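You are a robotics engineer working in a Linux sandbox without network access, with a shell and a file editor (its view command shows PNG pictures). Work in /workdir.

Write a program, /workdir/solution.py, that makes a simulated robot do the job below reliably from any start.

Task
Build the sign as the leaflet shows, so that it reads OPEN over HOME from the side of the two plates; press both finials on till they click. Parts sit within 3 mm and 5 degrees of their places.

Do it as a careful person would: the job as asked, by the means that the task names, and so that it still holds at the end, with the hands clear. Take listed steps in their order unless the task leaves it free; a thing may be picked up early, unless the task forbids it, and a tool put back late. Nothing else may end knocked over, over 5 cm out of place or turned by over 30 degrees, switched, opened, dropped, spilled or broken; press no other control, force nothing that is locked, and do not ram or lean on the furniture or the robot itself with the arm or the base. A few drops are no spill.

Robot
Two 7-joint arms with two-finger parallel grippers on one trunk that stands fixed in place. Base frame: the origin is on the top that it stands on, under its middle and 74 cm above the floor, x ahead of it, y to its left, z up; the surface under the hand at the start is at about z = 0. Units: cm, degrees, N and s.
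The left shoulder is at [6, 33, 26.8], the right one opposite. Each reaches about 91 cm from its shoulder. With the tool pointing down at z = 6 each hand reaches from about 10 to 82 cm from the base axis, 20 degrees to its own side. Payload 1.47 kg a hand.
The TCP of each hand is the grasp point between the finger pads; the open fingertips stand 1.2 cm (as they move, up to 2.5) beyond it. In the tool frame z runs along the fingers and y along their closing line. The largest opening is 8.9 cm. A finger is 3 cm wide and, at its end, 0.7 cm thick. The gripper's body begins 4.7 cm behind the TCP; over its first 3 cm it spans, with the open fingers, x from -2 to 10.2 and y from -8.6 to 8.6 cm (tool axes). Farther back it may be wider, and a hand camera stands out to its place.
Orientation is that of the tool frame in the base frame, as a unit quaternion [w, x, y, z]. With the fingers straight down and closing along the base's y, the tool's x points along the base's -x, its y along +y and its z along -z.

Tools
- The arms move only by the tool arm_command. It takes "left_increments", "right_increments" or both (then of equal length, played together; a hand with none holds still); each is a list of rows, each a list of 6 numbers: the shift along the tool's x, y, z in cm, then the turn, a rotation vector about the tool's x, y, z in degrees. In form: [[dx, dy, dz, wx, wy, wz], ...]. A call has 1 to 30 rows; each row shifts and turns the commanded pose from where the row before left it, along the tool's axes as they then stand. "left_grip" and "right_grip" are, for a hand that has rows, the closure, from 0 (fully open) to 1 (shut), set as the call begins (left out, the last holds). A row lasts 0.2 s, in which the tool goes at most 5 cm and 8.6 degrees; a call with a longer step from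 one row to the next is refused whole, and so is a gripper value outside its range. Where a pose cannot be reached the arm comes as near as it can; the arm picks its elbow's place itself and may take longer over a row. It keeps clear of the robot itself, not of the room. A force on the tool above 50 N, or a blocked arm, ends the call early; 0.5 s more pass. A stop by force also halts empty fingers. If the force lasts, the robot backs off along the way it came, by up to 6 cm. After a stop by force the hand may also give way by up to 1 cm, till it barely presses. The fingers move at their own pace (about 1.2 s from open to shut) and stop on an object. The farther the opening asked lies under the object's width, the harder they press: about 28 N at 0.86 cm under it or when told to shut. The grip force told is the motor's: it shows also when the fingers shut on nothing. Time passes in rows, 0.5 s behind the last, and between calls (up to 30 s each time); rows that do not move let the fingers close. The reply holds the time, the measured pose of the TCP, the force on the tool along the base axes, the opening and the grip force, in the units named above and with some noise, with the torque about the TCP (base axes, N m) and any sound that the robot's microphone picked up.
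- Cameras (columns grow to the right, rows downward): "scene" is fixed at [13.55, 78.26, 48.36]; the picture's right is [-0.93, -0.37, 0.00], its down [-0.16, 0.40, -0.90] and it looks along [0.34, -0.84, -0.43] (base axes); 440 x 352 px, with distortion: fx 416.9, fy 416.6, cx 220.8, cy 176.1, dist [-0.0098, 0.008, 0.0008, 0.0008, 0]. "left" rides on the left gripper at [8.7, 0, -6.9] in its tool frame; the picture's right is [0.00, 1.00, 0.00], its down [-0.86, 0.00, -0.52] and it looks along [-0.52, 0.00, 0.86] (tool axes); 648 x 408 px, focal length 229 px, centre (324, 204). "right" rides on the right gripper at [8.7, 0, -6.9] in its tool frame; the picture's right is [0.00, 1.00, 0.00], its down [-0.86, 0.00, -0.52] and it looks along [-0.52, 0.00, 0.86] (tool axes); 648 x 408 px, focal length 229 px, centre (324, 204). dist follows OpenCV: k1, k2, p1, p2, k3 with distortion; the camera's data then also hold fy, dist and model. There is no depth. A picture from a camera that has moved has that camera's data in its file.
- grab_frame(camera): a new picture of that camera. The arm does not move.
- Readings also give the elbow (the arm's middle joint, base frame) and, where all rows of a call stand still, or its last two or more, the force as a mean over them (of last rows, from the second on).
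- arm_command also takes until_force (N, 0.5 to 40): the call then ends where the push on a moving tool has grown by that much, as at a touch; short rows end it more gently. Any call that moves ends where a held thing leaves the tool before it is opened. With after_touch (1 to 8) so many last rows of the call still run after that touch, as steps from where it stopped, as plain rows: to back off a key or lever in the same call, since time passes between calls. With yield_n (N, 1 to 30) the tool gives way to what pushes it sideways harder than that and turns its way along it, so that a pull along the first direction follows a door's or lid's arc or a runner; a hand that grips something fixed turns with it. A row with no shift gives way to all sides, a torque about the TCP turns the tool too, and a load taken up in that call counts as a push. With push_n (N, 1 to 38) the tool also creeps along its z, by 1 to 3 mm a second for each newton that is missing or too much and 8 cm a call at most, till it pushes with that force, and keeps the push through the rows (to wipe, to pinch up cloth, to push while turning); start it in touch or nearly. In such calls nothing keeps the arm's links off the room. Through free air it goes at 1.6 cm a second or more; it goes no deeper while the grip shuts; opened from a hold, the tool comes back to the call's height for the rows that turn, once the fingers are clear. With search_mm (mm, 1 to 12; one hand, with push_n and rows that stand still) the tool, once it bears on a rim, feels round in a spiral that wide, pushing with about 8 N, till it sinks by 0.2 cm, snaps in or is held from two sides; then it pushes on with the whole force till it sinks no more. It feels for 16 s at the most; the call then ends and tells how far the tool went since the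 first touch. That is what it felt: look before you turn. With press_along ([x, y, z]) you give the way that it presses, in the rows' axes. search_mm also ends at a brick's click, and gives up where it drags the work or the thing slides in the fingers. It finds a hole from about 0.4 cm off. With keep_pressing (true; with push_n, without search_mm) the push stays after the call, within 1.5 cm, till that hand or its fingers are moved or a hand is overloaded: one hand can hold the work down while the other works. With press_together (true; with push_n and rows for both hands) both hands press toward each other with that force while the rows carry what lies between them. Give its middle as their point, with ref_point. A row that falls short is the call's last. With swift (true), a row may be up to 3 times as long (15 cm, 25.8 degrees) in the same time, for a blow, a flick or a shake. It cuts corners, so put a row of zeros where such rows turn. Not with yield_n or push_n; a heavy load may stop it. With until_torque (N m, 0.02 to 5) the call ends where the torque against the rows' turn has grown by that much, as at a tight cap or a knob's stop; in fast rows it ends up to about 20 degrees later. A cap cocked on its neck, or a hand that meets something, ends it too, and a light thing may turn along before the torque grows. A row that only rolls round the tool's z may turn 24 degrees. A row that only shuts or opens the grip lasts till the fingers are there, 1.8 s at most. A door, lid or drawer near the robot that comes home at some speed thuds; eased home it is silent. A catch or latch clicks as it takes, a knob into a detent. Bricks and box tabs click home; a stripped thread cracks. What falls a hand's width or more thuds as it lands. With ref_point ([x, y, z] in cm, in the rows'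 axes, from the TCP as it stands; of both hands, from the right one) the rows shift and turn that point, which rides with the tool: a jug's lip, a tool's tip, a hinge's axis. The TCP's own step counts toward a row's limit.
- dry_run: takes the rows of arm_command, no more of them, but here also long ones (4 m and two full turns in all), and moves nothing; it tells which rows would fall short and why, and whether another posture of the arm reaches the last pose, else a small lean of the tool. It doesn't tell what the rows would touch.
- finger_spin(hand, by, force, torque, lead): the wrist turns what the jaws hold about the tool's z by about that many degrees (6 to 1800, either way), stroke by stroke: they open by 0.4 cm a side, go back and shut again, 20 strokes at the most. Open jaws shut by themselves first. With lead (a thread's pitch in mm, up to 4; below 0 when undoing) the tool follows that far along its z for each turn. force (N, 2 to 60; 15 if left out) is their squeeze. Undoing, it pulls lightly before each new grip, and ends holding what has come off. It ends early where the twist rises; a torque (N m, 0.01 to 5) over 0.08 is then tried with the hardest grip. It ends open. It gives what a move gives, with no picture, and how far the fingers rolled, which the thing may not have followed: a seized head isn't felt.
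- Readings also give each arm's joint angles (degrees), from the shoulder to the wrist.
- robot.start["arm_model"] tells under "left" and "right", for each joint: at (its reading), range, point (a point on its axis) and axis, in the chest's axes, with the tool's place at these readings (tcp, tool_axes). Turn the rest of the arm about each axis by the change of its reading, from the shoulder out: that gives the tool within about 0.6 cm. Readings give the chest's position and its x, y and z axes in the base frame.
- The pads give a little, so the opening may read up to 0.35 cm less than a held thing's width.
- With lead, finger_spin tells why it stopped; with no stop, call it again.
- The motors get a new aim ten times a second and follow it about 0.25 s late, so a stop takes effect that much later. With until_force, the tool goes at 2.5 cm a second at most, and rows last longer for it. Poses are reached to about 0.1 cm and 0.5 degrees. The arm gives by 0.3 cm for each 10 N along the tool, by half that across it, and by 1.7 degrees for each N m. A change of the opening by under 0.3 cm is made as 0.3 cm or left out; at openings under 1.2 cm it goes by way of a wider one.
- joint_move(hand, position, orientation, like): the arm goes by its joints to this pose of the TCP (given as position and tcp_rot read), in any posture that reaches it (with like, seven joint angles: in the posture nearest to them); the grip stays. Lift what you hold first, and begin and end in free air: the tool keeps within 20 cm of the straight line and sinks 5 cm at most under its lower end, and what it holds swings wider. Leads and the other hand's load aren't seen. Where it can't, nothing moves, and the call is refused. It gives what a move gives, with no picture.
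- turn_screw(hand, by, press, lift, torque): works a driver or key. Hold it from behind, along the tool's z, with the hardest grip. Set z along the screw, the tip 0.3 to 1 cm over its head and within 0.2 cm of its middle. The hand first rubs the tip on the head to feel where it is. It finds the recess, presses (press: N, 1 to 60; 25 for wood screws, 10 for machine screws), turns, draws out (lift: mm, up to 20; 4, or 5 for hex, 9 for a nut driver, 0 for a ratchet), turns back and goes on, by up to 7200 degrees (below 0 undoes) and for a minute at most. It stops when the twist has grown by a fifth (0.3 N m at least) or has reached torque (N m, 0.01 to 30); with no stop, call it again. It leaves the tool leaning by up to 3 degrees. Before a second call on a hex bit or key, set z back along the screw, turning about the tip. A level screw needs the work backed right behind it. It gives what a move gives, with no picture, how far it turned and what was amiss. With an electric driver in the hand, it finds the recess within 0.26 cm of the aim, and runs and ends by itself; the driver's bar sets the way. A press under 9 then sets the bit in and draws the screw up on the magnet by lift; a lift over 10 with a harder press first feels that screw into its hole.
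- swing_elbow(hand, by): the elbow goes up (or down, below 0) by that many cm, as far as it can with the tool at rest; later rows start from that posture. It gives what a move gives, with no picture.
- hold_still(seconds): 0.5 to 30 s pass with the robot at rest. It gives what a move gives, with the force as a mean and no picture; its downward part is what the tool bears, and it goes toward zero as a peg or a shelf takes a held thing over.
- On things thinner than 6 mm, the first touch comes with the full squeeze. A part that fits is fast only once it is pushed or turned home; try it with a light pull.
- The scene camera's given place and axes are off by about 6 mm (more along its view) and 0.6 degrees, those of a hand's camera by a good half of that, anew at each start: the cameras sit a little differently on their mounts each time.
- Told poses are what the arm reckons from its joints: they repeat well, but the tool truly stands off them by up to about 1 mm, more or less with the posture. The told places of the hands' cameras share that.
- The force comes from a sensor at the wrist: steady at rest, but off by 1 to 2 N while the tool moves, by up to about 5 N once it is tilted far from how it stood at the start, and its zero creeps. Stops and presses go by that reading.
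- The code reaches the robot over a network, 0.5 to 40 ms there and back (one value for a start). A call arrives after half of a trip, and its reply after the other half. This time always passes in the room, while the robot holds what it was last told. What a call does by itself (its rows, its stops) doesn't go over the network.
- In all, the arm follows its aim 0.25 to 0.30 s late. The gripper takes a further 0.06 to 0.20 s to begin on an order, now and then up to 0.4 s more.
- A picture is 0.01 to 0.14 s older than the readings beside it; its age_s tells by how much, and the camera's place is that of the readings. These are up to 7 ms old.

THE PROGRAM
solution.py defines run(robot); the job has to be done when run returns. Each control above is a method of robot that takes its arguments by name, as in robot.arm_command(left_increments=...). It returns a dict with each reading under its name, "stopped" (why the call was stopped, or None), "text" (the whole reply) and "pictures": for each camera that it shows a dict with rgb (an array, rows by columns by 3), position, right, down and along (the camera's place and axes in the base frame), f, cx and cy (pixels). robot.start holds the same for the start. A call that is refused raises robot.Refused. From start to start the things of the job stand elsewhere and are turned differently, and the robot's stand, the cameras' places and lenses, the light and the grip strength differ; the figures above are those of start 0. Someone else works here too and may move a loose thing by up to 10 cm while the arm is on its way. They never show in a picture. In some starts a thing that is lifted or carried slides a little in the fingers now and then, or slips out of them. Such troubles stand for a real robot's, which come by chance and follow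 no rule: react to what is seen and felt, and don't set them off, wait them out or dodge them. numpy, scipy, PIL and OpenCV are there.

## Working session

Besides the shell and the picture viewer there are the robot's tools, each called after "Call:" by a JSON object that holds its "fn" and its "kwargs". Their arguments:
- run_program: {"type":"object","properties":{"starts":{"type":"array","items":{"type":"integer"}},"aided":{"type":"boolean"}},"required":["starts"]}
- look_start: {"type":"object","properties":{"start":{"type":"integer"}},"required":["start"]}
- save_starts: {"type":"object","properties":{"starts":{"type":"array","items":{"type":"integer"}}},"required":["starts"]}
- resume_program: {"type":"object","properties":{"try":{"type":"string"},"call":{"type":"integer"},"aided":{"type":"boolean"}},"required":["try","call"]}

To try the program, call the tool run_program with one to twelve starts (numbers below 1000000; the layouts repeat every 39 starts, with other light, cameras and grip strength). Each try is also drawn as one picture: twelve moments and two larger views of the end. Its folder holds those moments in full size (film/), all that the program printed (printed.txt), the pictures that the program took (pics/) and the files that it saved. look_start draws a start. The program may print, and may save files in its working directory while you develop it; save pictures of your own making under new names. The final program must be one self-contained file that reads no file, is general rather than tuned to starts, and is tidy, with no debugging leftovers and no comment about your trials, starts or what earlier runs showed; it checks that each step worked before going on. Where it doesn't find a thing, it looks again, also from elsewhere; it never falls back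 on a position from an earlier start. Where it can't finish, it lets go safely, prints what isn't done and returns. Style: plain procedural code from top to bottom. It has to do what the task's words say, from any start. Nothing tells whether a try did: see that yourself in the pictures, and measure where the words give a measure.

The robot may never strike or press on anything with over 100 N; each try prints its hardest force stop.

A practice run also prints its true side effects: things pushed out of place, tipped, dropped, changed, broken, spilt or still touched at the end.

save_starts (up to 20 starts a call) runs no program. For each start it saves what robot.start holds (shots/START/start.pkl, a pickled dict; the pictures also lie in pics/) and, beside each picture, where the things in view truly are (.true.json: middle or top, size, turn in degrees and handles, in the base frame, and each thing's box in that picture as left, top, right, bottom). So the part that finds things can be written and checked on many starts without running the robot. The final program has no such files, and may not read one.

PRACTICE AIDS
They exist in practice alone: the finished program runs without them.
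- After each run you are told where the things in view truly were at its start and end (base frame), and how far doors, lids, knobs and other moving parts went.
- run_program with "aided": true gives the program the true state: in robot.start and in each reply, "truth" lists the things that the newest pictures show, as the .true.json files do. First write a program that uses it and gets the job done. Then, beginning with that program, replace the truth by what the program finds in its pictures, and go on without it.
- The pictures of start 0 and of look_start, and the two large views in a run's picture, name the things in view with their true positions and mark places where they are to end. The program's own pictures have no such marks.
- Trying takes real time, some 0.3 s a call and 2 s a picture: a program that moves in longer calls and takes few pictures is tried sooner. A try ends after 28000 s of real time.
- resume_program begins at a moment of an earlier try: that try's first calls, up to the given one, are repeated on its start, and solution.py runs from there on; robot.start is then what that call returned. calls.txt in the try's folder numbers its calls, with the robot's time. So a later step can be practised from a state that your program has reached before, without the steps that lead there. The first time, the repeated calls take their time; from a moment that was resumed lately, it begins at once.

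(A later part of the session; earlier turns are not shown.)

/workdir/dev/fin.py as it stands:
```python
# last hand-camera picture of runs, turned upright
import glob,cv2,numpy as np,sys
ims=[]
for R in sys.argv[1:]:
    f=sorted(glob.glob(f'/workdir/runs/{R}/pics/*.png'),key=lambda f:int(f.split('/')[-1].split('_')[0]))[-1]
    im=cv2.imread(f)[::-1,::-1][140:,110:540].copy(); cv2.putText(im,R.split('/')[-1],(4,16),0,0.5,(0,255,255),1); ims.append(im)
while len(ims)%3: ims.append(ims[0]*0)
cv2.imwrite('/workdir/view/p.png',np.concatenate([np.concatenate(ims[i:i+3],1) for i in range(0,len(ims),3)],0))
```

Call:
{"fn": "run_program", "kwargs": {"starts": [22,4,7,10,12,13,20,29], "aided": true}}

```text
start 22: the program ran to its end; ended at 217 s after 117 calls; force stops 0; side effects: none; picture: runs/043_start22/film.png
truly, at the start (base frame, cm): sign plinth middle [29.9, -41.3, 1.5], turned -90.0 degrees; letter rail middle [17.0, -40.0, 1.1], turned -99.0 degrees; block letter middle [28.5, -10.0, 3.4], turned 55.0 degrees; block letter middle [39.6, -4.0, 3.4], turned -84.0 degrees; block letter middle [40.7, -18.5, 3.4], turned -95.0 degrees; block letter middle [3.2, -7.7, 3.4], turned 163.0 degrees; block letter middle [20.9, -16.7, 3.4], turned 154.0 degrees; block letter middle [17.2, -9.7, 3.4], turned 70.0 degrees; block letter middle [2.6, -48.3, 3.4], turned -162.0 degrees; block letter middle [33.0, -16.5, 3.4], turned -132.0 degrees; sign post middle [41.4, -73.9, 0.9], turned 101.0 degrees; sign post middle [25.8, -72.2, 0.9], turned 65.0 degrees; day plate middle [6.9, -65.6, 1.8], turned 118.0 degrees; time plate middle [41.0, -60.3, 1.8], turned -125.0 degrees; ball finial middle [15.2, -77.9, 1.3], turned -122.0 degrees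; ball finial middle [41.0, -53.2, 1.3], turned 58.0 degrees
truly, at the end (base frame, cm): sign plinth middle [29.9, -41.3, 1.5], turned -90.0 degrees; letter rail middle [17.0, -40.0, 1.1], turned -99.0 degrees; block letter middle [28.5, -10.0, 3.4], turned 55.0 degrees; block letter middle [39.6, -4.0, 3.4], turned -84.0 degrees; block letter middle [40.7, -18.5, 3.4], turned -95.0 degrees; block letter middle [3.2, -7.7, 3.4], turned 163.0 degrees; block letter middle [20.9, -16.7, 3.4], turned 154.0 degrees; block letter middle [17.2, -9.7, 3.4], turned 70.0 degrees; block letter middle [2.6, -48.3, 3.4], turned -162.0 degrees; block letter middle [33.0, -16.5, 3.4], turned -132.0 degrees; sign post middle [41.4, -73.9, 0.9], turned 101.0 degrees; sign post middle [25.8, -72.2, 0.9], turned 65.0 degrees; day plate middle [26.3, -36.8, 3.2], turned -90.0 degrees; time plate middle [26.3, -48.3, 3.2], turned -90.0 degrees; ball finial middle [15.2, -77.9, 1.3], turned -122.0 degrees; ball finial middle [41.0, -53.2, 1.3], turned 58.0 degrees
day (0.1, 0) True (16, 2.4); -> True | time (0, -0.1) True (16, 2.4); -> True | The sign is built.

start 4: the program ran to its end; ended at 204 s after 107 calls; force stops 0; side effects: none; picture: runs/043_start4/film.png
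truly, at the start (base frame, cm): sign plinth middle [39.1, -2.0, 1.5], turned -89.0 degrees; letter rail middle [13.3, -7.6, 1.1], turned 93.0 degrees; block letter middle [50.4, -7.4, 3.4], turned 175.0 degrees; block letter middle [30.8, 34.1, 3.4], turned 42.0 degrees; block letter middle [22.8, 5.1, 3.4], turned -48.0 degrees; block letter middle [14.5, 15.0, 3.4], turned -113.0 degrees; block letter middle [51.0, 8.8, 3.4], turned -91.0 degrees; block letter middle [31.6, 20.2, 3.4], turned 41.0 degrees; block letter middle [20.6, 35.7, 3.4], turned -139.0 degrees; block letter middle [27.5, -11.2, 3.4], turned -16.0 degrees; sign post middle [39.3, -32.8, 0.9], turned 92.0 degrees; sign post middle [50.1, -34.1, 0.9], turned 104.0 degrees; day plate middle [34.0, -34.8, 1.8], turned 86.0 degrees; time plate middle [26.5, -28.7, 1.8], turned 64.0 degrees; ball finial middle [49.3, -14.7, 1.3], turned 122.0 degrees; ball finial middle [62.4, -37.6, 1.3], turned 122.0 degrees
truly, at the end (base frame, cm): sign plinth middle [39.1, -2.0, 1.5], turned -89.0 degrees; letter rail middle [13.3, -7.6, 1.1], turned 93.0 degrees; block letter middle [50.4, -7.4, 3.4], turned 175.0 degrees; block letter middle [30.8, 34.1, 3.4], turned 42.0 degrees; block letter middle [22.8, 5.1, 3.4], turned -48.0 degrees; block letter middle [14.5, 15.0, 3.4], turned -113.0 degrees; block letter middle [51.0, 8.8, 3.4], turned -91.0 degrees; block letter middle [31.6, 20.2, 3.4], turned 41.0 degrees; block letter middle [20.6, 35.7, 3.4], turned -139.0 degrees; block letter middle [27.5, -11.2, 3.4], turned -16.0 degrees; sign post middle [39.3, -32.8, 0.9], turned 92.0 degrees; sign post middle [50.1, -34.1, 0.9], turned 104.0 degrees; day plate middle [35.4, 2.5, 3.2], turned 91.0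 degrees; time plate middle [35.5, -9.0, 3.2], turned 91.0 degrees; ball finial middle [49.3, -14.7, 1.3], turned 122.0 degrees; ball finial middle [62.4, -37.6, 1.3], turned 122.0 degrees
day (-0.1, 0) True (16, 2.4); -> True | time (0.1, -0.1) False (19, 2.8); time (0, 0) True (16, 2.4); -> True | The sign is built.

start 7: the program ran to its end; ended at 195 s after 101 calls; force stops 0; side effects: none; picture: runs/043_start7/film.png
truly, at the start (base frame, cm): sign plinth middle [39.9, -11.1, 1.5], turned -92.0 degrees; letter rail middle [21.3, -9.1, 1.1], turned -90.0 degrees; block letter middle [29.9, 17.2, 3.4], turned 0.0 degrees; block letter middle [38.5, 19.1, 3.4], turned -32.0 degrees; block letter middle [27.1, 11.0, 3.4], turned 139.0 degrees; block letter middle [51.3, 11.3, 3.4], turned -92.0 degrees; block letter middle [26.6, 26.5, 3.4], turned 75.0 degrees; block letter middle [46.7, 21.7, 3.4], turned -71.0 degrees; block letter middle [67.3, 15.2, 3.4], turned -160.0 degrees; sign post middle [40.0, -38.5, 0.9], turned 90.0 degrees; sign post middle [47.3, -38.3, 0.9], turned 79.0 degrees; day plate middle [34.4, -37.0, 1.8], turned 96.0 degrees; time plate middle [19.1, -40.3, 1.8], turned -169.0 degrees; ball finial middle [57.1, -37.4, 1.3], turned -112.0 degrees; ball finial middle [50.6, -21.6, 1.3], turned 106.0 degrees; sign leaflet middle [64.4, -10.9, 13.3], turned -88.0 degrees
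truly, at the end (base frame, cm): sign plinth middle [39.9, -11.1, 1.5], turned -92.0 degrees; letter rail middle [21.3, -9.1, 1.1], turned -90.0 degrees; block letter middle [29.9, 17.2, 3.4], turned 0.0 degrees; block letter middle [38.5, 19.1, 3.4], turned -32.0 degrees; block letter middle [27.1, 11.0, 3.4], turned 139.0 degrees; block letter middle [51.3, 11.3, 3.4], turned -92.0 degrees; block letter middle [26.6, 26.5, 3.4], turned 75.0 degrees; block letter middle [46.7, 21.7, 3.4], turned -71.0 degrees; block letter middle [67.3, 15.2, 3.4], turned -160.0 degrees; sign post middle [40.0, -38.5, 0.9], turned 90.0 degrees; sign post middle [47.3, -38.3, 0.9], turned 79.0 degrees; day plate middle [36.4, -6.5, 3.2], turned -92.0 degrees; time plate middle [36.0, -18.0, 3.2], turned -92.0 degrees; ball finial middle [57.1, -37.4, 1.3], turned -112.0 degrees; ball finial middle [50.6, -21.6, 1.3], turned 106.0 degrees; lattice sleeve middle [35.5, -60.0, 7.5], turned -90.0 degrees
day (0, 0.1) True (16, 2.5); -> True | time (-0.1, 0.1) True (17, 2.4); -> True | The sign is built.

start 10: the program ran to its end; ended at 230 s after 112 calls; force stops 0; side effects: none; picture: runs/043_start10/film.png
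truly, at the start (base frame, cm): sign plinth middle [39.3, -10.8, 1.5], turned -86.0 degrees; letter rail middle [27.9, -8.1, 1.1], turned -90.0 degrees; block letter middle [51.1, -14.7, 3.4], turned 15.0 degrees; block letter middle [5.7, 18.8, 3.4], turned -126.0 degrees; block letter middle [28.5, 14.2, 3.4], turned 62.0 degrees; block letter middle [11.9, -2.3, 3.4], turned -4.0 degrees; block letter middle [50.5, 8.8, 3.4], turned -80.0 degrees; block letter middle [33.5, 32.2, 3.4], turned 43.0 degrees; block letter middle [62.9, 22.3, 3.4], turned 123.0 degrees; block letter middle [37.0, 17.3, 3.4], turned -40.0 degrees; sign post middle [39.6, -38.0, 0.9], turned 77.0 degrees; sign post middle [48.9, -39.2, 0.9], turned 70.0 degrees; day plate middle [22.2, -33.8, 1.8], turned 143.0 degrees; time plate middle [21.6, -11.4, 1.8], turned 46.0 degrees; ball finial middle [59.4, -35.6, 1.3], turned -138.0 degrees; ball finial middle [65.8, -38.4, 1.3], turned -39.0 degrees
truly, at the end (base frame, cm): sign plinth middle [39.3, -10.8, 1.5], turned -86.0 degrees; letter rail middle [27.9, -8.1, 1.1], turned -90.0 degrees; block letter middle [51.1, -14.7, 3.4], turned 15.0 degrees; block letter middle [5.7, 18.8, 3.4], turned -126.0 degrees; block letter middle [28.5, 14.2, 3.4], turned 62.0 degrees; block letter middle [11.9, -2.3, 3.4], turned -4.0 degrees; block letter middle [50.5, 8.8, 3.4], turned -80.0 degrees; block letter middle [33.5, 32.2, 3.4], turned 43.0 degrees; block letter middle [62.9, 22.3, 3.4], turned 123.0 degrees; block letter middle [37.0, 17.3, 3.4], turned -40.0 degrees; sign post middle [39.6, -38.0, 0.9], turned 77.0 degrees; sign post middle [48.9, -39.2, 0.9], turned 70.0 degrees; day plate middle [35.4, -6.6, 3.2], turned -86.0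 degrees; time plate middle [36.2, -18.0, 3.2], turned 94.0 degrees; ball finial middle [59.4, -35.6, 1.3], turned -138.0 degrees; ball finial middle [65.8, -38.4, 1.3], turned -39.0 degrees
day (0, -0.1) False (16, 2.4); day (0.1, 0.1) True (16, 2.4); -> True | time (0, 0) True (16, 2.4); -> True | The sign is built.

start 12: the program ran to its end; ended at 200 s after 102 calls; force stops 0; side effects: none; picture: runs/043_start12/film.png
truly, at the start (base frame, cm): sign plinth middle [37.0, -3.2, 1.5], turned -89.0 degrees; letter rail middle [26.2, -5.0, 1.1], turned -90.0 degrees; block letter middle [47.0, 27.7, 3.4], turned -150.0 degrees; block letter middle [25.9, 20.8, 3.4], turned 176.0 degrees; block letter middle [41.0, 28.2, 3.4], turned -74.0 degrees; block letter middle [38.1, 21.2, 3.4], turned -102.0 degrees; block letter middle [18.9, 25.7, 3.4], turned 65.0 degrees; block letter middle [31.9, 28.6, 3.4], turned 56.0 degrees; block letter middle [48.0, 8.0, 3.4], turned -104.0 degrees; block letter middle [15.3, 19.1, 3.4], turned 138.0 degrees; sign post middle [50.8, -26.1, 0.9], turned 102.0 degrees; sign post middle [46.1, -29.9, 0.9], turned 90.0 degrees; day plate middle [18.5, -9.7, 1.8], turned -68.0 degrees; time plate middle [39.6, -29.1, 1.8], turned -180.0 degrees; ball finial middle [20.6, -26.1, 1.3], turned 57.0 degrees; ball finial middle [52.0, -37.5, 1.3], turned -158.0 degrees
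truly, at the end (base frame, cm): sign plinth middle [37.0, -3.2, 1.5], turned -89.0 degrees; letter rail middle [26.2, -5.0, 1.1], turned -90.0 degrees; block letter middle [47.0, 27.7, 3.4], turned -150.0 degrees; block letter middle [25.9, 20.8, 3.4], turned 176.0 degrees; block letter middle [41.0, 28.2, 3.4], turned -74.0 degrees; block letter middle [38.1, 21.2, 3.4], turned -102.0 degrees; block letter middle [18.9, 25.7, 3.4], turned 65.0 degrees; block letter middle [31.9, 28.6, 3.4], turned 56.0 degrees; block letter middle [48.0, 8.0, 3.4], turned -104.0 degrees; block letter middle [15.3, 19.1, 3.4], turned 138.0 degrees; sign post middle [50.8, -26.1, 0.9], turned 102.0 degrees; sign post middle [46.1, -29.9, 0.9], turned 90.0 degrees; day plate middle [33.3, 1.2, 3.2], turned -89.0 degrees; time plate middle [33.5, -10.2, 3.2], turned -89.0 degrees; ball finial middle [20.6, -26.1, 1.3], turned 57.0 degrees; ball finial middle [52.0, -37.5, 1.3], turned -158.0 degrees
day (0.1, -0.1) False (20, 2.6); day (-0.1, -0.1) True (16, 2.4); -> True | time (0, 0) True (16, 2.4); -> True | The sign is built.

start 13: the program ran to its end; ended at 247 s after 121 calls; force stops 0; side effects: none; picture: runs/043_start13/film.png
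truly, at the start (base frame, cm): sign plinth middle [39.0, -13.0, 1.5], turned -90.0 degrees; letter rail middle [27.3, -8.5, 1.1], turned -90.0 degrees; block letter middle [49.3, -11.5, 3.4], turned -130.0 degrees; block letter middle [17.8, 6.5, 3.4], turned -15.0 degrees; block letter middle [36.5, 12.1, 3.4], turned -94.0 degrees; block letter middle [49.8, 9.2, 3.4], turned 103.0 degrees; block letter middle [41.5, 17.7, 3.4], turned 39.0 degrees; block letter middle [15.9, -8.7, 3.4], turned 155.0 degrees; block letter middle [49.8, 18.4, 3.4], turned 96.0 degrees; block letter middle [34.4, 20.7, 3.4], turned -22.0 degrees; sign post middle [39.0, -42.5, 0.9], turned 89.0 degrees; sign post middle [52.9, -42.3, 0.9], turned 100.0 degrees; day plate middle [21.0, -19.5, 1.8], turned 111.0 degrees; time plate middle [51.1, -19.4, 1.8], turned 96.0 degrees; ball finial middle [26.8, -47.1, 1.3], turned -116.0 degrees; ball finial middle [25.9, -37.5, 1.3], turned 99.0 degrees
truly, at the end (base frame, cm): sign plinth middle [39.0, -13.0, 1.5], turned -90.0 degrees; letter rail middle [27.3, -8.5, 1.1], turned -90.0 degrees; block letter middle [49.3, -11.5, 3.4], turned -130.0 degrees; block letter middle [17.8, 6.5, 3.4], turned -15.0 degrees; block letter middle [36.5, 12.1, 3.4], turned -94.0 degrees; block letter middle [49.8, 9.2, 3.4], turned 103.0 degrees; block letter middle [41.5, 17.7, 3.4], turned 39.0 degrees; block letter middle [15.9, -8.7, 3.4], turned 155.0 degrees; block letter middle [49.8, 18.4, 3.4], turned 96.0 degrees; block letter middle [34.4, 20.7, 3.4], turned -22.0 degrees; sign post middle [39.0, -42.5, 0.9], turned 89.0 degrees; sign post middle [52.9, -42.3, 0.9], turned 100.0 degrees; day plate middle [35.4, -8.5, 3.2], turned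 90.0 degrees; time plate middle [35.4, -19.9, 3.2], turned 90.0 degrees; ball finial middle [26.8, -47.1, 1.3], turned -116.0 degrees; ball finial middle [25.9, -37.5, 1.3], turned 99.0 degrees
day (-0.1, 0.1) False (17, 2.9); day (0.1, 0) True (16, 2.4); -> True | time (0, 0) True (17, 2.4); -> True | The sign is built.

start 20: the program ran to its end; ended at 167 s after 98 calls; force stops 0; side effects: none; picture: runs/043_start20/film.png
truly, at the start (base frame, cm): sign plinth middle [39.8, -33.3, 1.5], turned -88.0 degrees; letter rail middle [19.7, -31.7, 1.1], turned -73.0 degrees; block letter middle [50.7, -25.9, 3.4], turned -137.0 degrees; block letter middle [27.1, -11.0, 3.4], turned 108.0 degrees; block letter middle [28.8, 8.7, 3.4], turned -163.0 degrees; block letter middle [45.0, -10.3, 3.4], turned 86.0 degrees; block letter middle [38.7, -10.0, 3.4], turned 102.0 degrees; block letter middle [13.1, -11.5, 3.4], turned -139.0 degrees; block letter middle [60.3, -1.1, 3.4], turned 45.0 degrees; block letter middle [36.0, 1.7, 3.4], turned -2.0 degrees; sign post middle [51.0, -56.6, 0.9], turned 84.0 degrees; sign post middle [44.5, -64.3, 0.9], turned 80.0 degrees; day plate middle [8.0, -59.6, 1.8], turned 26.0 degrees; time plate middle [29.9, -56.8, 1.8], turned -122.0 degrees; ball finial middle [51.2, -33.9, 1.3], turned 162.0 degrees; ball finial middle [23.2, -60.1, 1.3], turned -173.0 degrees
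truly, at the end (base frame, cm): sign plinth middle [39.8, -33.3, 1.5], turned -88.0 degrees; letter rail middle [19.7, -31.7, 1.1], turned -73.0 degrees; block letter middle [50.7, -25.9, 3.4], turned -137.0 degrees; block letter middle [27.1, -11.0, 3.4], turned 108.0 degrees; block letter middle [28.8, 8.7, 3.4], turned -163.0 degrees; block letter middle [45.0, -10.3, 3.4], turned 86.0 degrees; block letter middle [38.7, -10.0, 3.4], turned 102.0 degrees; block letter middle [13.1, -11.5, 3.4], turned -139.0 degrees; block letter middle [60.3, -1.1, 3.4], turned 45.0 degrees; block letter middle [36.0, 1.7, 3.4], turned -2.0 degrees; sign post middle [51.0, -56.6, 0.9], turned 84.0 degrees; sign post middle [44.5, -64.3, 0.9], turned 80.0 degrees; day plate middle [36.1, -29.0, 3.2], turned -88.0 degrees; time plate middle [36.5, -40.4, 3.2], turned -88.0 degrees; ball finial middle [51.2, -33.9, 1.3], turned 162.0 degrees; ball finial middle [23.2, -60.1, 1.3], turned -173.0 degrees
day (0.1, 0.1) True (17, 2.4); -> True | time (-0.1, 0) True (16, 2.4); -> True | The sign is built.

start 29: the program ran to its end; ended at 179 s after 94 calls; force stops 0; side effects: none; picture: runs/043_start29/film.png
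truly, at the start (base frame, cm): sign plinth middle [37.5, 3.5, 1.5], turned 89.0 degrees; letter rail middle [25.9, -6.3, 1.1], turned -85.0 degrees; block letter middle [43.5, 31.0, 3.4], turned -38.0 degrees; block letter middle [28.8, 36.6, 3.4], turned -164.0 degrees; block letter middle [36.5, 33.5, 3.4], turned 83.0 degrees; block letter middle [58.7, 31.2, 3.4], turned -91.0 degrees; block letter middle [51.3, 12.3, 3.4], turned -75.0 degrees; block letter middle [29.4, 28.5, 3.4], turned -56.0 degrees; block letter middle [22.8, 36.9, 3.4], turned -86.0 degrees; block letter middle [49.1, 2.2, 3.4], turned -117.0 degrees; sign post middle [38.9, -23.1, 0.9], turned 98.0 degrees; sign post middle [45.5, -26.1, 0.9], turned 74.0 degrees; day plate middle [54.6, -36.9, 1.8], turned -74.0 degrees; ball finial middle [58.4, -25.1, 1.3], turned 130.0 degrees; ball finial middle [47.6, -9.5, 1.3], turned 161.0 degrees; sign leaflet middle [64.9, 2.0, 13.3], turned -90.0 degrees
truly, at the end (base frame, cm): sign plinth middle [37.5, 3.5, 1.5], turned 89.0 degrees; letter rail middle [25.9, -6.3, 1.1], turned -85.0 degrees; block letter middle [43.5, 31.0, 3.4], turned -38.0 degrees; block letter middle [28.8, 36.6, 3.4], turned -164.0 degrees; block letter middle [36.5, 33.5, 3.4], turned 83.0 degrees; block letter middle [58.7, 31.2, 3.4], turned -91.0 degrees; block letter middle [51.3, 12.3, 3.4], turned -75.0 degrees; block letter middle [29.4, 28.5, 3.4], turned -56.0 degrees; block letter middle [22.8, 36.9, 3.4], turned -86.0 degrees; block letter middle [49.1, 2.2, 3.4], turned -117.0 degrees; sign post middle [38.9, -23.1, 0.9], turned 98.0 degrees; sign post middle [45.5, -26.1, 0.9], turned 74.0 degrees; day plate middle [41.1, -1.0, 3.2], turned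 -91.0 degrees; time plate middle [41.3, 10.5, 3.2], turned 89.0 degrees; ball finial middle [58.4, -25.1, 1.3], turned 130.0 degrees; ball finial middle [47.6, -9.5, 1.3], turned 161.0 degrees
day (-0.1, -0.1) True (16, 2.4); -> True | time (0, 0.1) True (16, 2.4); -> True | The sign is built.
```

```bash
cd /workdir; cat src/*.py > solution.py; python3 -m py_compile solution.py && echo ok; grep -nE '.{121,}' solution.py; rm -rf src_bak11; cp -r src src_bak11; md5sum solution.py
```

```text
ok
630db5b2e1ce58f07c34843f298dff93  solution.py
```

Call:
{"fn": "run_program", "kwargs": {"starts": [110,111,112,113,114,115,116,117,118,119], "aided": false}}

```text
start 110: the program ran to its end; ended at 837 s after 501 calls; force stops 0; side effects: none; picture: runs/044_start110/film.png
truly, at the start (base frame, cm): sign plinth middle [38.3, -4.9, 1.5], turned -93.0 degrees; letter rail middle [24.8, 1.0, 1.1], turned -88.0 degrees; block letter middle [28.7, 29.2, 3.4], turned -176.0 degrees; block letter middle [50.2, 24.1, 3.4], turned 91.0 degrees; block letter middle [26.2, 36.4, 3.4], turned 145.0 degrees; block letter middle [36.4, 37.1, 3.4], turned 130.0 degrees; block letter middle [51.1, 15.5, 3.4], turned -42.0 degrees; block letter middle [43.2, 17.9, 3.4], turned -25.0 degrees; block letter middle [8.2, 17.0, 3.4], turned -76.0 degrees; block letter middle [40.2, 24.4, 3.4], turned -157.0 degrees; sign post middle [52.0, -27.1, 0.9], turned 99.0 degrees; sign post middle [44.1, -33.4, 0.9], turned 97.0 degrees; day plate middle [25.2, -34.6, 1.8], turned -179.0 degrees; time plate middle [17.8, -12.5, 1.8], turned 98.0 degrees; ball finial middle [26.0, -25.6, 1.3], turned 179.0 degrees; ball finial middle [49.5, -10.2, 1.3], turned -157.0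 degrees
truly, at the end (base frame, cm): sign plinth middle [38.3, -4.9, 1.5], turned -93.0 degrees; letter rail middle [39.9, -5.0, 11.9], turned 87.0 degrees; block letter middle [40.4, 4.4, 4.8], turned 88.0 degrees; block letter middle [40.1, -1.9, 4.8], turned 87.0 degrees; block letter middle [39.7, -8.0, 4.8], turned -93.0 degrees; block letter middle [39.4, -14.2, 4.8], turned -93.0 degrees; block letter middle [40.4, 4.3, 14.8], turned 88.0 degrees; block letter middle [40.1, -1.9, 14.8], turned -93.0 degrees; block letter middle [39.8, -8.1, 14.8], turned -92.0 degrees; block letter middle [39.5, -14.3, 14.8], turned -93.0 degrees; sign post middle [40.6, 10.0, 7.9], turned -3.0 degrees; sign post middle [39.2, -20.0, 7.9], turned 87.0 degrees; day plate middle [34.9, -0.2, 3.2], turned -93.0 degrees; time plate middle [34.4, -11.7, 3.2], turned 87.0 degrees; ball finial middle [39.2, -20.0, 14.8], turned -18.0 degrees; ball finial middle [40.6, 10.0, 14.8], turned 58.0 degrees
The sign is built.

start 111: the program ran to its end; ended at 859 s after 473 calls; force stops 0; side effects: none; picture: runs/044_start111/film.png
truly, at the start (base frame, cm): sign plinth middle [39.0, -3.0, 1.5], turned -90.0 degrees; letter rail middle [28.8, -13.1, 1.1], turned -91.0 degrees; block letter middle [50.8, 3.5, 3.4], turned -54.0 degrees; block letter middle [18.6, 3.8, 3.4], turned 2.0 degrees; block letter middle [27.5, 37.3, 3.4], turned -19.0 degrees; block letter middle [29.4, 29.8, 3.4], turned 173.0 degrees; block letter middle [27.9, 19.6, 3.4], turned 112.0 degrees; block letter middle [40.9, 30.0, 3.4], turned 63.0 degrees; block letter middle [33.8, 35.2, 3.4], turned -29.0 degrees; block letter middle [62.9, 23.5, 3.4], turned 96.0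 degrees; sign post middle [38.6, -31.0, 0.9], turned 117.0 degrees; sign post middle [49.7, -30.1, 0.9], turned 114.0 degrees; day plate middle [10.6, -13.6, 1.8], turned -78.0 degrees; time plate middle [20.0, -9.1, 1.8], turned 11.0 degrees; ball finial middle [52.2, -12.9, 1.3], turned 122.0 degrees; ball finial middle [52.1, -20.0, 1.3], turned 5.0 degrees
truly, at the end (base frame, cm): sign plinth middle [39.0, -3.0, 1.5], turned -90.0 degrees; letter rail middle [40.6, -2.9, 11.9], turned 90.0 degrees; block letter middle [40.6, 6.3, 4.8], turned 90.0 degrees; block letter middle [18.6, 3.8, 3.4], turned 2.0 degrees; block letter middle [40.6, -6.1, 4.8], turned -90.0 degrees; block letter middle [40.6, -12.3, 4.8], turned -90.0 degrees; block letter middle [40.6, 0.1, 4.8], turned -90.0 degrees; block letter middle [40.9, 30.0, 3.4], turned 63.0 degrees; block letter middle [33.8, 35.2, 3.4], turned -29.0 degrees; block letter middle [62.9, 23.5, 3.4], turned 96.0 degrees; sign post middle [40.6, -17.9, 7.9], turned 90.0 degrees; sign post middle [40.6, 12.0, 7.9], turned 0.0 degrees; day plate middle [10.6, -13.6, 1.8], turned -78.0 degrees; time plate middle [20.0, -9.1, 1.8], turned 11.0 degrees; ball finial middle [54.7, -17.9, 1.4], turned -100.0 degrees; ball finial middle [40.6, 12.0, 14.8], turned 15.0 degrees
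Not done: finial, O, P, E, N, day, time

start 112: the program ran to its end; ended at 836 s after 517 calls; force stops 0; side effects: none; picture: runs/044_start112/film.png
truly, at the start (base frame, cm): sign plinth middle [40.4, -3.9, 1.5], turned -85.0 degrees; letter rail middle [26.6, -3.1, 1.1], turned -85.0 degrees; block letter middle [47.8, 31.0, 3.4], turned 152.0 degrees; block letter middle [52.7, 25.2, 3.4], turned -123.0 degrees; block letter middle [30.8, 29.1, 3.4], turned -94.0 degrees; block letter middle [36.7, 19.7, 3.4], turned 29.0 degrees; block letter middle [31.3, 35.7, 3.4], turned 4.0 degrees; block letter middle [26.9, 17.7, 3.4], turned -156.0 degrees; block letter middle [20.1, 34.8, 3.4], turned 85.0 degrees; block letter middle [63.1, 27.2, 3.4], turned 147.0 degrees; sign post middle [42.2, -31.9, 0.9], turned 94.0 degrees; sign post middle [46.7, -31.4, 0.9], turned 91.0 degrees; day plate middle [59.4, -32.9, 1.8], turned 93.0 degrees; time plate middle [17.0, -26.0, 1.8], turned -29.0 degrees; ball finial middle [21.7, -35.7, 1.3], turned -107.0 degrees; ball finial middle [51.5, -34.0, 1.3], turned -120.0 degrees
truly, at the end (base frame, cm): sign plinth middle [40.4, -3.9, 1.5], turned -85.0 degrees; letter rail middle [42.0, -3.8, 11.9], turned -85.0 degrees; block letter middle [41.1, 5.6, 4.8], turned -85.0 degrees; block letter middle [41.7, -0.6, 4.8], turned 95.0 degrees; block letter middle [42.3, -6.8, 4.8], turned 95.0 degrees; block letter middle [42.8, -12.9, 4.8], turned -85.0 degrees; block letter middle [41.1, 5.4, 14.8], turned -85.0 degrees; block letter middle [41.6, -0.7, 14.8], turned -84.0 degrees; block letter middle [42.2, -6.9, 14.8], turned -84.0 degrees; block letter middle [42.9, -13.1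, 14.8], turned -84.0 degrees; sign post middle [43.4, -18.7, 7.9], turned 5.0 degrees; sign post middle [40.6, 11.2, 7.9], turned 5.0 degrees; day plate middle [36.4, 0.3, 3.2], turned 95.0 degrees; time plate middle [37.5, -11.1, 3.2], turned 95.0 degrees; ball finial middle [43.4, -18.7, 14.8], turned -25.0 degrees; ball finial middle [40.6, 11.2, 14.8], turned -173.0 degrees
The sign is built.

start 113: the program ran to its end; ended at 859 s after 510 calls; force stops 0; side effects: none; picture: runs/044_start113/film.png
truly, at the start (base frame, cm): sign plinth middle [38.4, -8.1, 1.5], turned -90.0 degrees; letter rail middle [12.5, -8.7, 1.1], turned 84.0 degrees; block letter middle [45.9, 26.8, 3.4], turned -69.0 degrees; block letter middle [18.8, 26.4, 3.4], turned -150.0 degrees; block letter middle [25.5, 7.1, 3.4], turned 43.0 degrees; block letter middle [51.7, -9.5, 3.4], turned -26.0 degrees; block letter middle [52.8, 3.1, 3.4], turned 101.0 degrees; block letter middle [19.7, 18.7, 3.4], turned -86.0 degrees; block letter middle [48.5, 15.1, 3.4], turned 16.0 degrees; block letter middle [38.4, 22.2, 3.4], turned 104.0 degrees; sign post middle [35.4, -34.4, 0.9], turned 94.0 degrees; sign post middle [40.5, -38.7, 0.9], turned 83.0 degrees; day plate middle [24.3, -21.8, 1.8], turned -179.0 degrees; time plate middle [52.2, -28.0, 1.8], turned 100.0 degrees; ball finial middle [50.2, -19.7, 1.3], turned 54.0 degrees; ball finial middle [61.4, -35.5, 1.3], turned 174.0 degrees
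truly, at the end (base frame, cm): sign plinth middle [38.4, -8.1, 1.5], turned -90.0 degrees; letter rail middle [40.0, -8.1, 11.9], turned 90.0 degrees; block letter middle [40.0, 1.2, 4.8], turned 90.0 degrees; block letter middle [40.0, 1.2, 14.8], turned 90.0 degrees; block letter middle [40.0, -11.2, 4.8], turned -90.0 degrees; block letter middle [40.0, -17.4, 4.8], turned -90.0 degrees; block letter middle [40.0, -4.9, 4.8], turned 91.0 degrees; block letter middle [40.0, -5.0, 14.8], turned -90.0 degrees; block letter middle [40.0, -11.2, 14.8], turned -90.0 degrees; block letter middle [40.1, -17.4, 14.8], turned -90.0 degrees; sign post middle [39.9, 6.9, 7.9], turned 0.0 degrees; sign post middle [40.1, -23.1, 7.9], turned 180.0 degrees; day plate middle [34.8, -3.6, 3.2], turned -90.0 degrees; time plate middle [34.8, -15.1, 3.2], turned -90.0 degrees; ball finial middle [39.9, 6.9, 14.8], turned -177.0 degrees; ball finial middle [40.1, -23.1, 14.8], turned -33.0 degrees
The sign is built.

start 114: the program ran to its end; ended at 848 s after 496 calls; force stops 0; side effects: none; picture: runs/044_start114/film.png
truly, at the start (base frame, cm): sign plinth middle [40.1, -7.0, 1.5], turned -96.0 degrees; letter rail middle [22.6, -5.1, 1.1], turned 99.0 degrees; block letter middle [41.5, 18.7, 3.4], turned 61.0 degrees; block letter middle [49.8, 23.5, 3.4], turned 3.0 degrees; block letter middle [23.0, 35.6, 3.4], turned 156.0 degrees; block letter middle [52.1, 2.1, 3.4], turned 70.0 degrees; block letter middle [20.4, 25.4, 3.4], turned -16.0 degrees; block letter middle [28.2, 15.7, 3.4], turned 105.0 degrees; block letter middle [30.8, 22.4, 3.4], turned -41.0 degrees; block letter middle [41.9, 32.8, 3.4], turned 167.0 degrees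; sign post middle [38.4, -39.3, 0.9], turned 114.0 degrees; sign post middle [45.1, -37.6, 0.9], turned 95.0 degrees; day plate middle [19.3, -30.9, 1.8], turned 134.0 degrees; time plate middle [51.3, -26.1, 1.8], turned 97.0 degrees; ball finial middle [57.3, -37.1, 1.3], turned -34.0 degrees; ball finial middle [29.2, -32.0, 1.3], turned -110.0 degrees
truly, at the end (base frame, cm): sign plinth middle [40.1, -7.0, 1.5], turned -96.0 degrees; letter rail middle [41.7, -7.2, 11.9], turned -96.0 degrees; block letter middle [42.7, 2.0, 4.8], turned -96.0 degrees; block letter middle [42.0, -4.1, 4.8], turned 84.0 degrees; block letter middle [41.3, -10.3, 4.8], turned -96.0 degrees; block letter middle [41.4, -10.3, 14.8], turned -96.0 degrees; block letter middle [42.7, 2.0, 14.8], turned -96.0 degrees; block letter middle [42.0, -4.1, 14.8], turned -96.0 degrees; block letter middle [40.7, -16.5, 4.8], turned -96.0 degrees; block letter middle [40.7, -16.4, 14.8], turned -96.0 degrees; sign post middle [40.0, -22.1, 7.9], turned 84.0 degrees; sign post middle [43.2, 7.7, 7.9], turned -6.0 degrees; day plate middle [36.9, -2.2, 3.2], turned -96.0 degrees; time plate middle [35.7, -13.6, 3.2], turned -96.0 degrees; ball finial middle [43.2, 7.7, 14.8], turned 146.0 degrees; ball finial middle [40.0, -22.1, 14.8], turned 130.0 degrees
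The sign is built.

start 115: the program ran to its end; ended at 770 s after 482 calls; force stops 0; side effects: none; picture: runs/044_start115/film.png
truly, at the start (base frame, cm): sign plinth middle [38.2, -1.3, 1.5], turned -88.0 degrees; letter rail middle [26.1, 4.2, 1.1], turned -96.0 degrees; block letter middle [59.6, 27.4, 3.4], turned -133.0 degrees; block letter middle [31.0, 24.9, 3.4], turned 79.0 degrees; block letter middle [16.6, 12.2, 3.4], turned 166.0 degrees; block letter middle [58.9, 38.7, 3.4], turned 139.0 degrees; block letter middle [18.8, 29.3, 3.4], turned -91.0 degrees; block letter middle [46.7, 34.8, 3.4], turned 79.0 degrees; block letter middle [51.8, 10.3, 3.4], turned 88.0 degrees; block letter middle [43.7, 23.3, 3.4], turned -165.0 degrees; sign post middle [40.1, -34.0, 0.9], turned 94.0 degrees; sign post middle [49.3, -28.1, 0.9], turned 84.0 degrees; day plate middle [16.4, -17.6, 1.8], turned 109.0 degrees; time plate middle [22.8, -26.7, 1.8], turned 72.0 degrees; ball finial middle [29.4, -30.9, 1.3], turned -4.0 degrees; ball finial middle [34.8, -24.5, 1.3], turned -122.0 degrees
truly, at the end (base frame, cm): sign plinth middle [38.2, -1.3, 1.5], turned -88.0 degrees; letter rail middle [39.9, -1.2, 11.9], turned -88.0 degrees; block letter middle [40.1, -4.3, 14.8], turned -88.0 degrees; block letter middle [39.8, 1.8, 14.8], turned -88.0 degrees; block letter middle [40.3, -10.5, 14.8], turned -88.0 degrees; day plate middle [34.5, 3.0, 3.2], turned 92.0 degrees; time plate middle [34.9, -8.5, 3.2], turned 92.0 degrees; lattice sleeve middle [35.5, -55.0, 7.5], turned -90.0 degrees; round bulb middle [31.0, 45.5, 3.8], turned -90.0 degrees; bulb holder middle [31.0, 54.5, 1.8], turned -90.0 degrees;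 lantern lid middle [19.5, -55.0, 2.2], turned -90.0 degrees; battery candle middle [33.5, -70.5, 4.5], turned -90.0 degrees; bulb stand middle [31.0, 45.5, 1.0], turned -90.0 degrees; lantern base middle [19.5, -70.0, 1.4], turned -90.0 degrees
The sign is built.

start 116: the program ran to its end; ended at 876 s after 531 calls; force stops 0; side effects: none; picture: runs/044_start116/film.png
truly, at the start (base frame, cm): sign plinth middle [36.8, -0.5, 1.5], turned -90.0 degrees; letter rail middle [26.5, -3.0, 1.1], turned -90.0 degrees; block letter middle [56.0, 26.1, 3.4], turned 147.0 degrees; block letter middle [20.2, 8.1, 3.4], turned 65.0 degrees; block letter middle [50.7, 11.5, 3.4], turned -151.0 degrees; block letter middle [40.5, 37.6, 3.4], turned 64.0 degrees; block letter middle [48.6, -5.2, 3.4], turned 15.0 degrees; block letter middle [46.7, 30.2, 3.4], turned 104.0 degrees; block letter middle [19.4, -0.5, 3.4], turned 100.0 degrees; block letter middle [38.9, 24.0, 3.4], turned -142.0 degrees; sign post middle [40.8, -28.8, 0.9], turned 101.0 degrees; sign post middle [46.0, -33.5, 0.9], turned 90.0 degrees; day plate middle [14.5, -14.5, 1.8], turned 137.0 degrees; time plate middle [32.9, -31.2, 1.8], turned 66.0 degrees; ball finial middle [51.4, -32.0, 1.3], turned -169.0 degrees; ball finial middle [66.2, -29.5, 1.3], turned -108.0 degrees
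truly, at the end (base frame, cm): sign plinth middle [36.8, -0.5, 1.5], turned -90.0 degrees; letter rail middle [38.5, -0.5, 11.9], turned -90.0 degrees; block letter middle [38.4, 8.8, 4.8], turned -90.0 degrees; block letter middle [38.4, 2.6, 4.8], turned -90.0 degrees; block letter middle [38.5, -3.5, 4.8], turned 90.0 degrees; block letter middle [38.5, -9.7, 4.8], turned -90.0 degrees; block letter middle [38.5, 8.8, 14.8], turned -90.0 degrees; block letter middle [38.5, 2.7, 14.8], turned -90.0 degrees; block letter middle [38.5, -3.5, 14.8], turned -90.0 degrees; block letter middle [38.5, -9.8, 14.8], turned -90.0 degrees; sign post middle [38.4, 14.5, 7.9], turned 0.0 degrees; sign post middle [38.5, -15.5, 7.9], turned 90.0 degrees; day plate middle [33.2, 4.0, 3.2], turned 90.0 degrees; time plate middle [33.3, -7.5, 3.2], turned 90.0 degrees; ball finial middle [38.4, 14.5, 14.8], turned -165.0 degrees; ball finial middle [38.5, -15.5, 14.8], turned -15.0 degrees
The sign is built.

start 117: the program ran to its end; ended at 889 s after 539 calls; force stops 0; side effects: none; picture: runs/044_start117/film.png
truly, at the start (base frame, cm): sign plinth middle [38.2, -3.4, 1.5], turned -90.0 degrees; letter rail middle [16.0, -2.5, 1.1], turned 70.0 degrees; block letter middle [64.5, 31.0, 3.4], turned -32.0 degrees; block letter middle [49.1, 15.0, 3.4], turned 109.0 degrees; block letter middle [43.0, 31.4, 3.4], turned 48.0 degrees; block letter middle [40.7, 22.1, 3.4], turned 58.0 degrees; block letter middle [54.2, 34.1, 3.4], turned 34.0 degrees; block letter middle [19.9, 25.8, 3.4], turned -89.0 degrees; block letter middle [48.8, 4.6, 3.4], turned -7.0 degrees; sign post middle [39.2, -30.0, 0.9], turned 108.0 degrees; sign post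 middle [46.0, -31.6, 0.9], turned 101.0 degrees; day plate middle [33.5, -33.0, 1.8], turned -90.0 degrees; time plate middle [27.5, -38.6, 1.8], turned -177.0 degrees; ball finial middle [58.6, -30.6, 1.3], turned 13.0 degrees; sign leaflet middle [65.5, 1.2, 13.3], turned -90.0 degrees; lattice sleeve middle [35.5, -55.0, 7.5], turned -90.0 degrees
truly, at the end (base frame, cm): sign plinth middle [38.2, -3.4, 1.5], turned -90.0 degrees; letter rail middle [39.8, -3.4, 11.9], turned -90.0 degrees; block letter middle [39.8, 5.9, 4.8], turned 90.0 degrees; block letter middle [39.8, -0.3, 4.8], turned -90.0 degrees; block letter middle [39.8, -6.5, 4.8], turned 90.0 degrees; block letter middle [39.8, -12.8, 4.8], turned -90.0 degrees; block letter middle [39.7, 5.8, 14.8], turned 90.0 degrees; block letter middle [39.8, -0.3, 14.8], turned -90.0 degrees; block letter middle [39.8, -6.5, 14.8], turned -90.0 degrees; block letter middle [39.9, -12.8, 14.8], turned -90.0 degrees; sign post middle [39.8, 11.6, 7.9], turned 0.0 degrees; sign post middle [39.8, -18.4, 7.9], turned 0.0 degrees; day plate middle [34.6, 1.0, 3.2], turned -90.0 degrees; time plate middle [34.6, -10.5, 3.2], turned -90.0 degrees; ball finial middle [39.8, 11.6, 14.8], turned 167.0 degrees; ball finial middle [39.8, -18.4, 14.8], turned -43.0 degrees
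The sign is built.

start 118: the program ran to its end; ended at 855 s after 518 calls; force stops 0; side effects: none; picture: runs/044_start118/film.png
truly, at the start (base frame, cm): sign plinth middle [39.1, -16.3, 1.5], turned 93.0 degrees; letter rail middle [27.1, -11.6, 1.1], turned -92.0 degrees; block letter middle [15.4, -10.0, 3.4], turned 47.0 degrees; block letter middle [44.2, 16.7, 3.4], turned 83.0 degrees; block letter middle [34.5, 28.2, 3.4], turned -112.0 degrees; block letter middle [55.6, 15.4, 3.4], turned -157.0 degrees; block letter middle [53.7, 26.7, 3.4], turned 86.0 degrees; block letter middle [23.3, 11.6, 3.4], turned -84.0 degrees; block letter middle [37.2, 11.0, 3.4], turned 81.0 degrees; block letter middle [23.9, 18.0, 3.4], turned -32.0 degrees; sign post middle [39.1, -44.2, 0.9], turned 93.0 degrees; sign post middle [49.5, -39.2, 0.9], turned 89.0 degrees; day plate middle [21.0, -27.9, 1.8], turned 81.0 degrees; time plate middle [29.4, -47.7, 1.8], turned 12.0 degrees; ball finial middle [18.6, -41.0, 1.3], turned -111.0 degrees; ball finial middle [59.0, -40.5, 1.3], turned -172.0 degrees
truly, at the end (base frame, cm): sign plinth middle [39.1, -16.3, 1.5], turned 93.0 degrees; letter rail middle [37.5, -16.5, 11.9], turned 93.0 degrees; block letter middle [38.0, -25.7, 4.8], turned 93.0 degrees; block letter middle [37.7, -19.5, 4.8], turned 93.0 degrees; block letter middle [37.3, -13.3, 4.8], turned -87.0 degrees; block letter middle [37.3, -13.4, 14.8], turned 93.0 degrees; block letter middle [38.0, -25.8, 14.8], turned 94.0 degrees; block letter middle [37.7, -19.6, 14.8], turned 93.0 degrees; block letter middle [36.9, -7.1, 4.8], turned 93.0 degrees; block letter middle [36.9, -7.2, 14.8], turned 93.0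 degrees; sign post middle [36.6, -1.4, 7.9], turned -87.0 degrees; sign post middle [38.4, -31.4, 7.9], turned -177.0 degrees; day plate middle [42.9, -20.6, 3.2], turned 94.0 degrees; time plate middle [42.3, -9.1, 3.2], turned 94.0 degrees; ball finial middle [36.6, -1.4, 14.8], turned 48.0 degrees; ball finial middle [38.4, -31.4, 14.8], turned -14.0 degrees
The sign is built.

start 119: the program ran to its end; ended at 856 s after 504 calls; force stops 0; side effects: none; picture: runs/044_start119/film.png
truly, at the start (base frame, cm): sign plinth middle [40.4, 5.8, 1.5], turned -92.0 degrees; letter rail middle [14.9, 6.7, 1.1], turned -74.0 degrees; block letter middle [42.9, 32.4, 3.4], turned -102.0 degrees; block letter middle [24.4, 29.8, 3.4], turned 10.0 degrees; block letter middle [29.5, 44.0, 3.4], turned -20.0 degrees; block letter middle [28.1, 1.8, 3.4], turned -127.0 degrees; block letter middle [26.1, 21.6, 3.4], turned -115.0 degrees; block letter middle [51.3, 34.9, 3.4], turned -106.0 degrees; block letter middle [23.2, 40.0, 3.4], turned 46.0 degrees; block letter middle [51.3, 12.5, 3.4], turned -97.0 degrees; sign post middle [52.0, -20.5, 0.9], turned 96.0 degrees; sign post middle [42.4, -24.1, 0.9], turned 87.0 degrees; day plate middle [35.0, -27.9, 1.8], turned 115.0 degrees; time plate middle [27.1, -11.4, 1.8], turned 162.0 degrees; ball finial middle [64.9, -24.0, 1.3], turned 151.0 degrees; ball finial middle [13.9, -21.9, 1.3], turned 25.0 degrees
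truly, at the end (base frame, cm): sign plinth middle [40.4, 5.8, 1.5], turned -92.0 degrees; letter rail middle [42.0, 5.7, 11.9], turned 88.0 degrees; block letter middle [42.2, 15.1, 4.8], turned 89.0 degrees; block letter middle [42.3, 15.0, 14.8], turned -91.0 degrees; block letter middle [41.9, 2.7, 4.8], turned -91.0 degrees; block letter middle [41.7, -3.5, 4.8], turned -92.0 degrees; block letter middle [42.0, 8.8, 4.8], turned 88.0 degrees; block letter middle [42.1, 8.8, 14.8], turned -92.0 degrees; block letter middle [41.9, 2.5, 14.8], turned -92.0 degrees; block letter middle [41.7, -3.6, 14.8], turned -92.0 degrees; sign post middle [41.6, -9.3, 7.9], turned 88.0 degrees; sign post middle [42.3, 20.7, 7.9], turned -92.0 degrees; day plate middle [36.9, 10.3, 3.2], turned 88.0 degrees; time plate middle [36.6, -1.1, 3.2], turned 88.0 degrees; ball finial middle [42.3, 20.7, 14.8], turned -150.0 degrees; ball finial middle [41.6, -9.3, 14.8], turned -166.0 degrees
The sign is built.
```

```bash
cd /workdir && md5sum solution.py && cat src/*.py | md5sum && ls runs | tail -20 && python3 dev/fin.py 044_start{110,112,113,114,115,116,117,118,119}
```

```text
630db5b2e1ce58f07c34843f298dff93  solution.py
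630db5b2e1ce58f07c34843f298dff93  -
042_start4
042_start7
043_start10
043_start12
043_start13
043_start20
043_start22
043_start29
043_start4
043_start7
044_start110
044_start111
044_start112
044_start113
044_start114
044_start115
044_start116
044_start117
044_start118
044_start119
```

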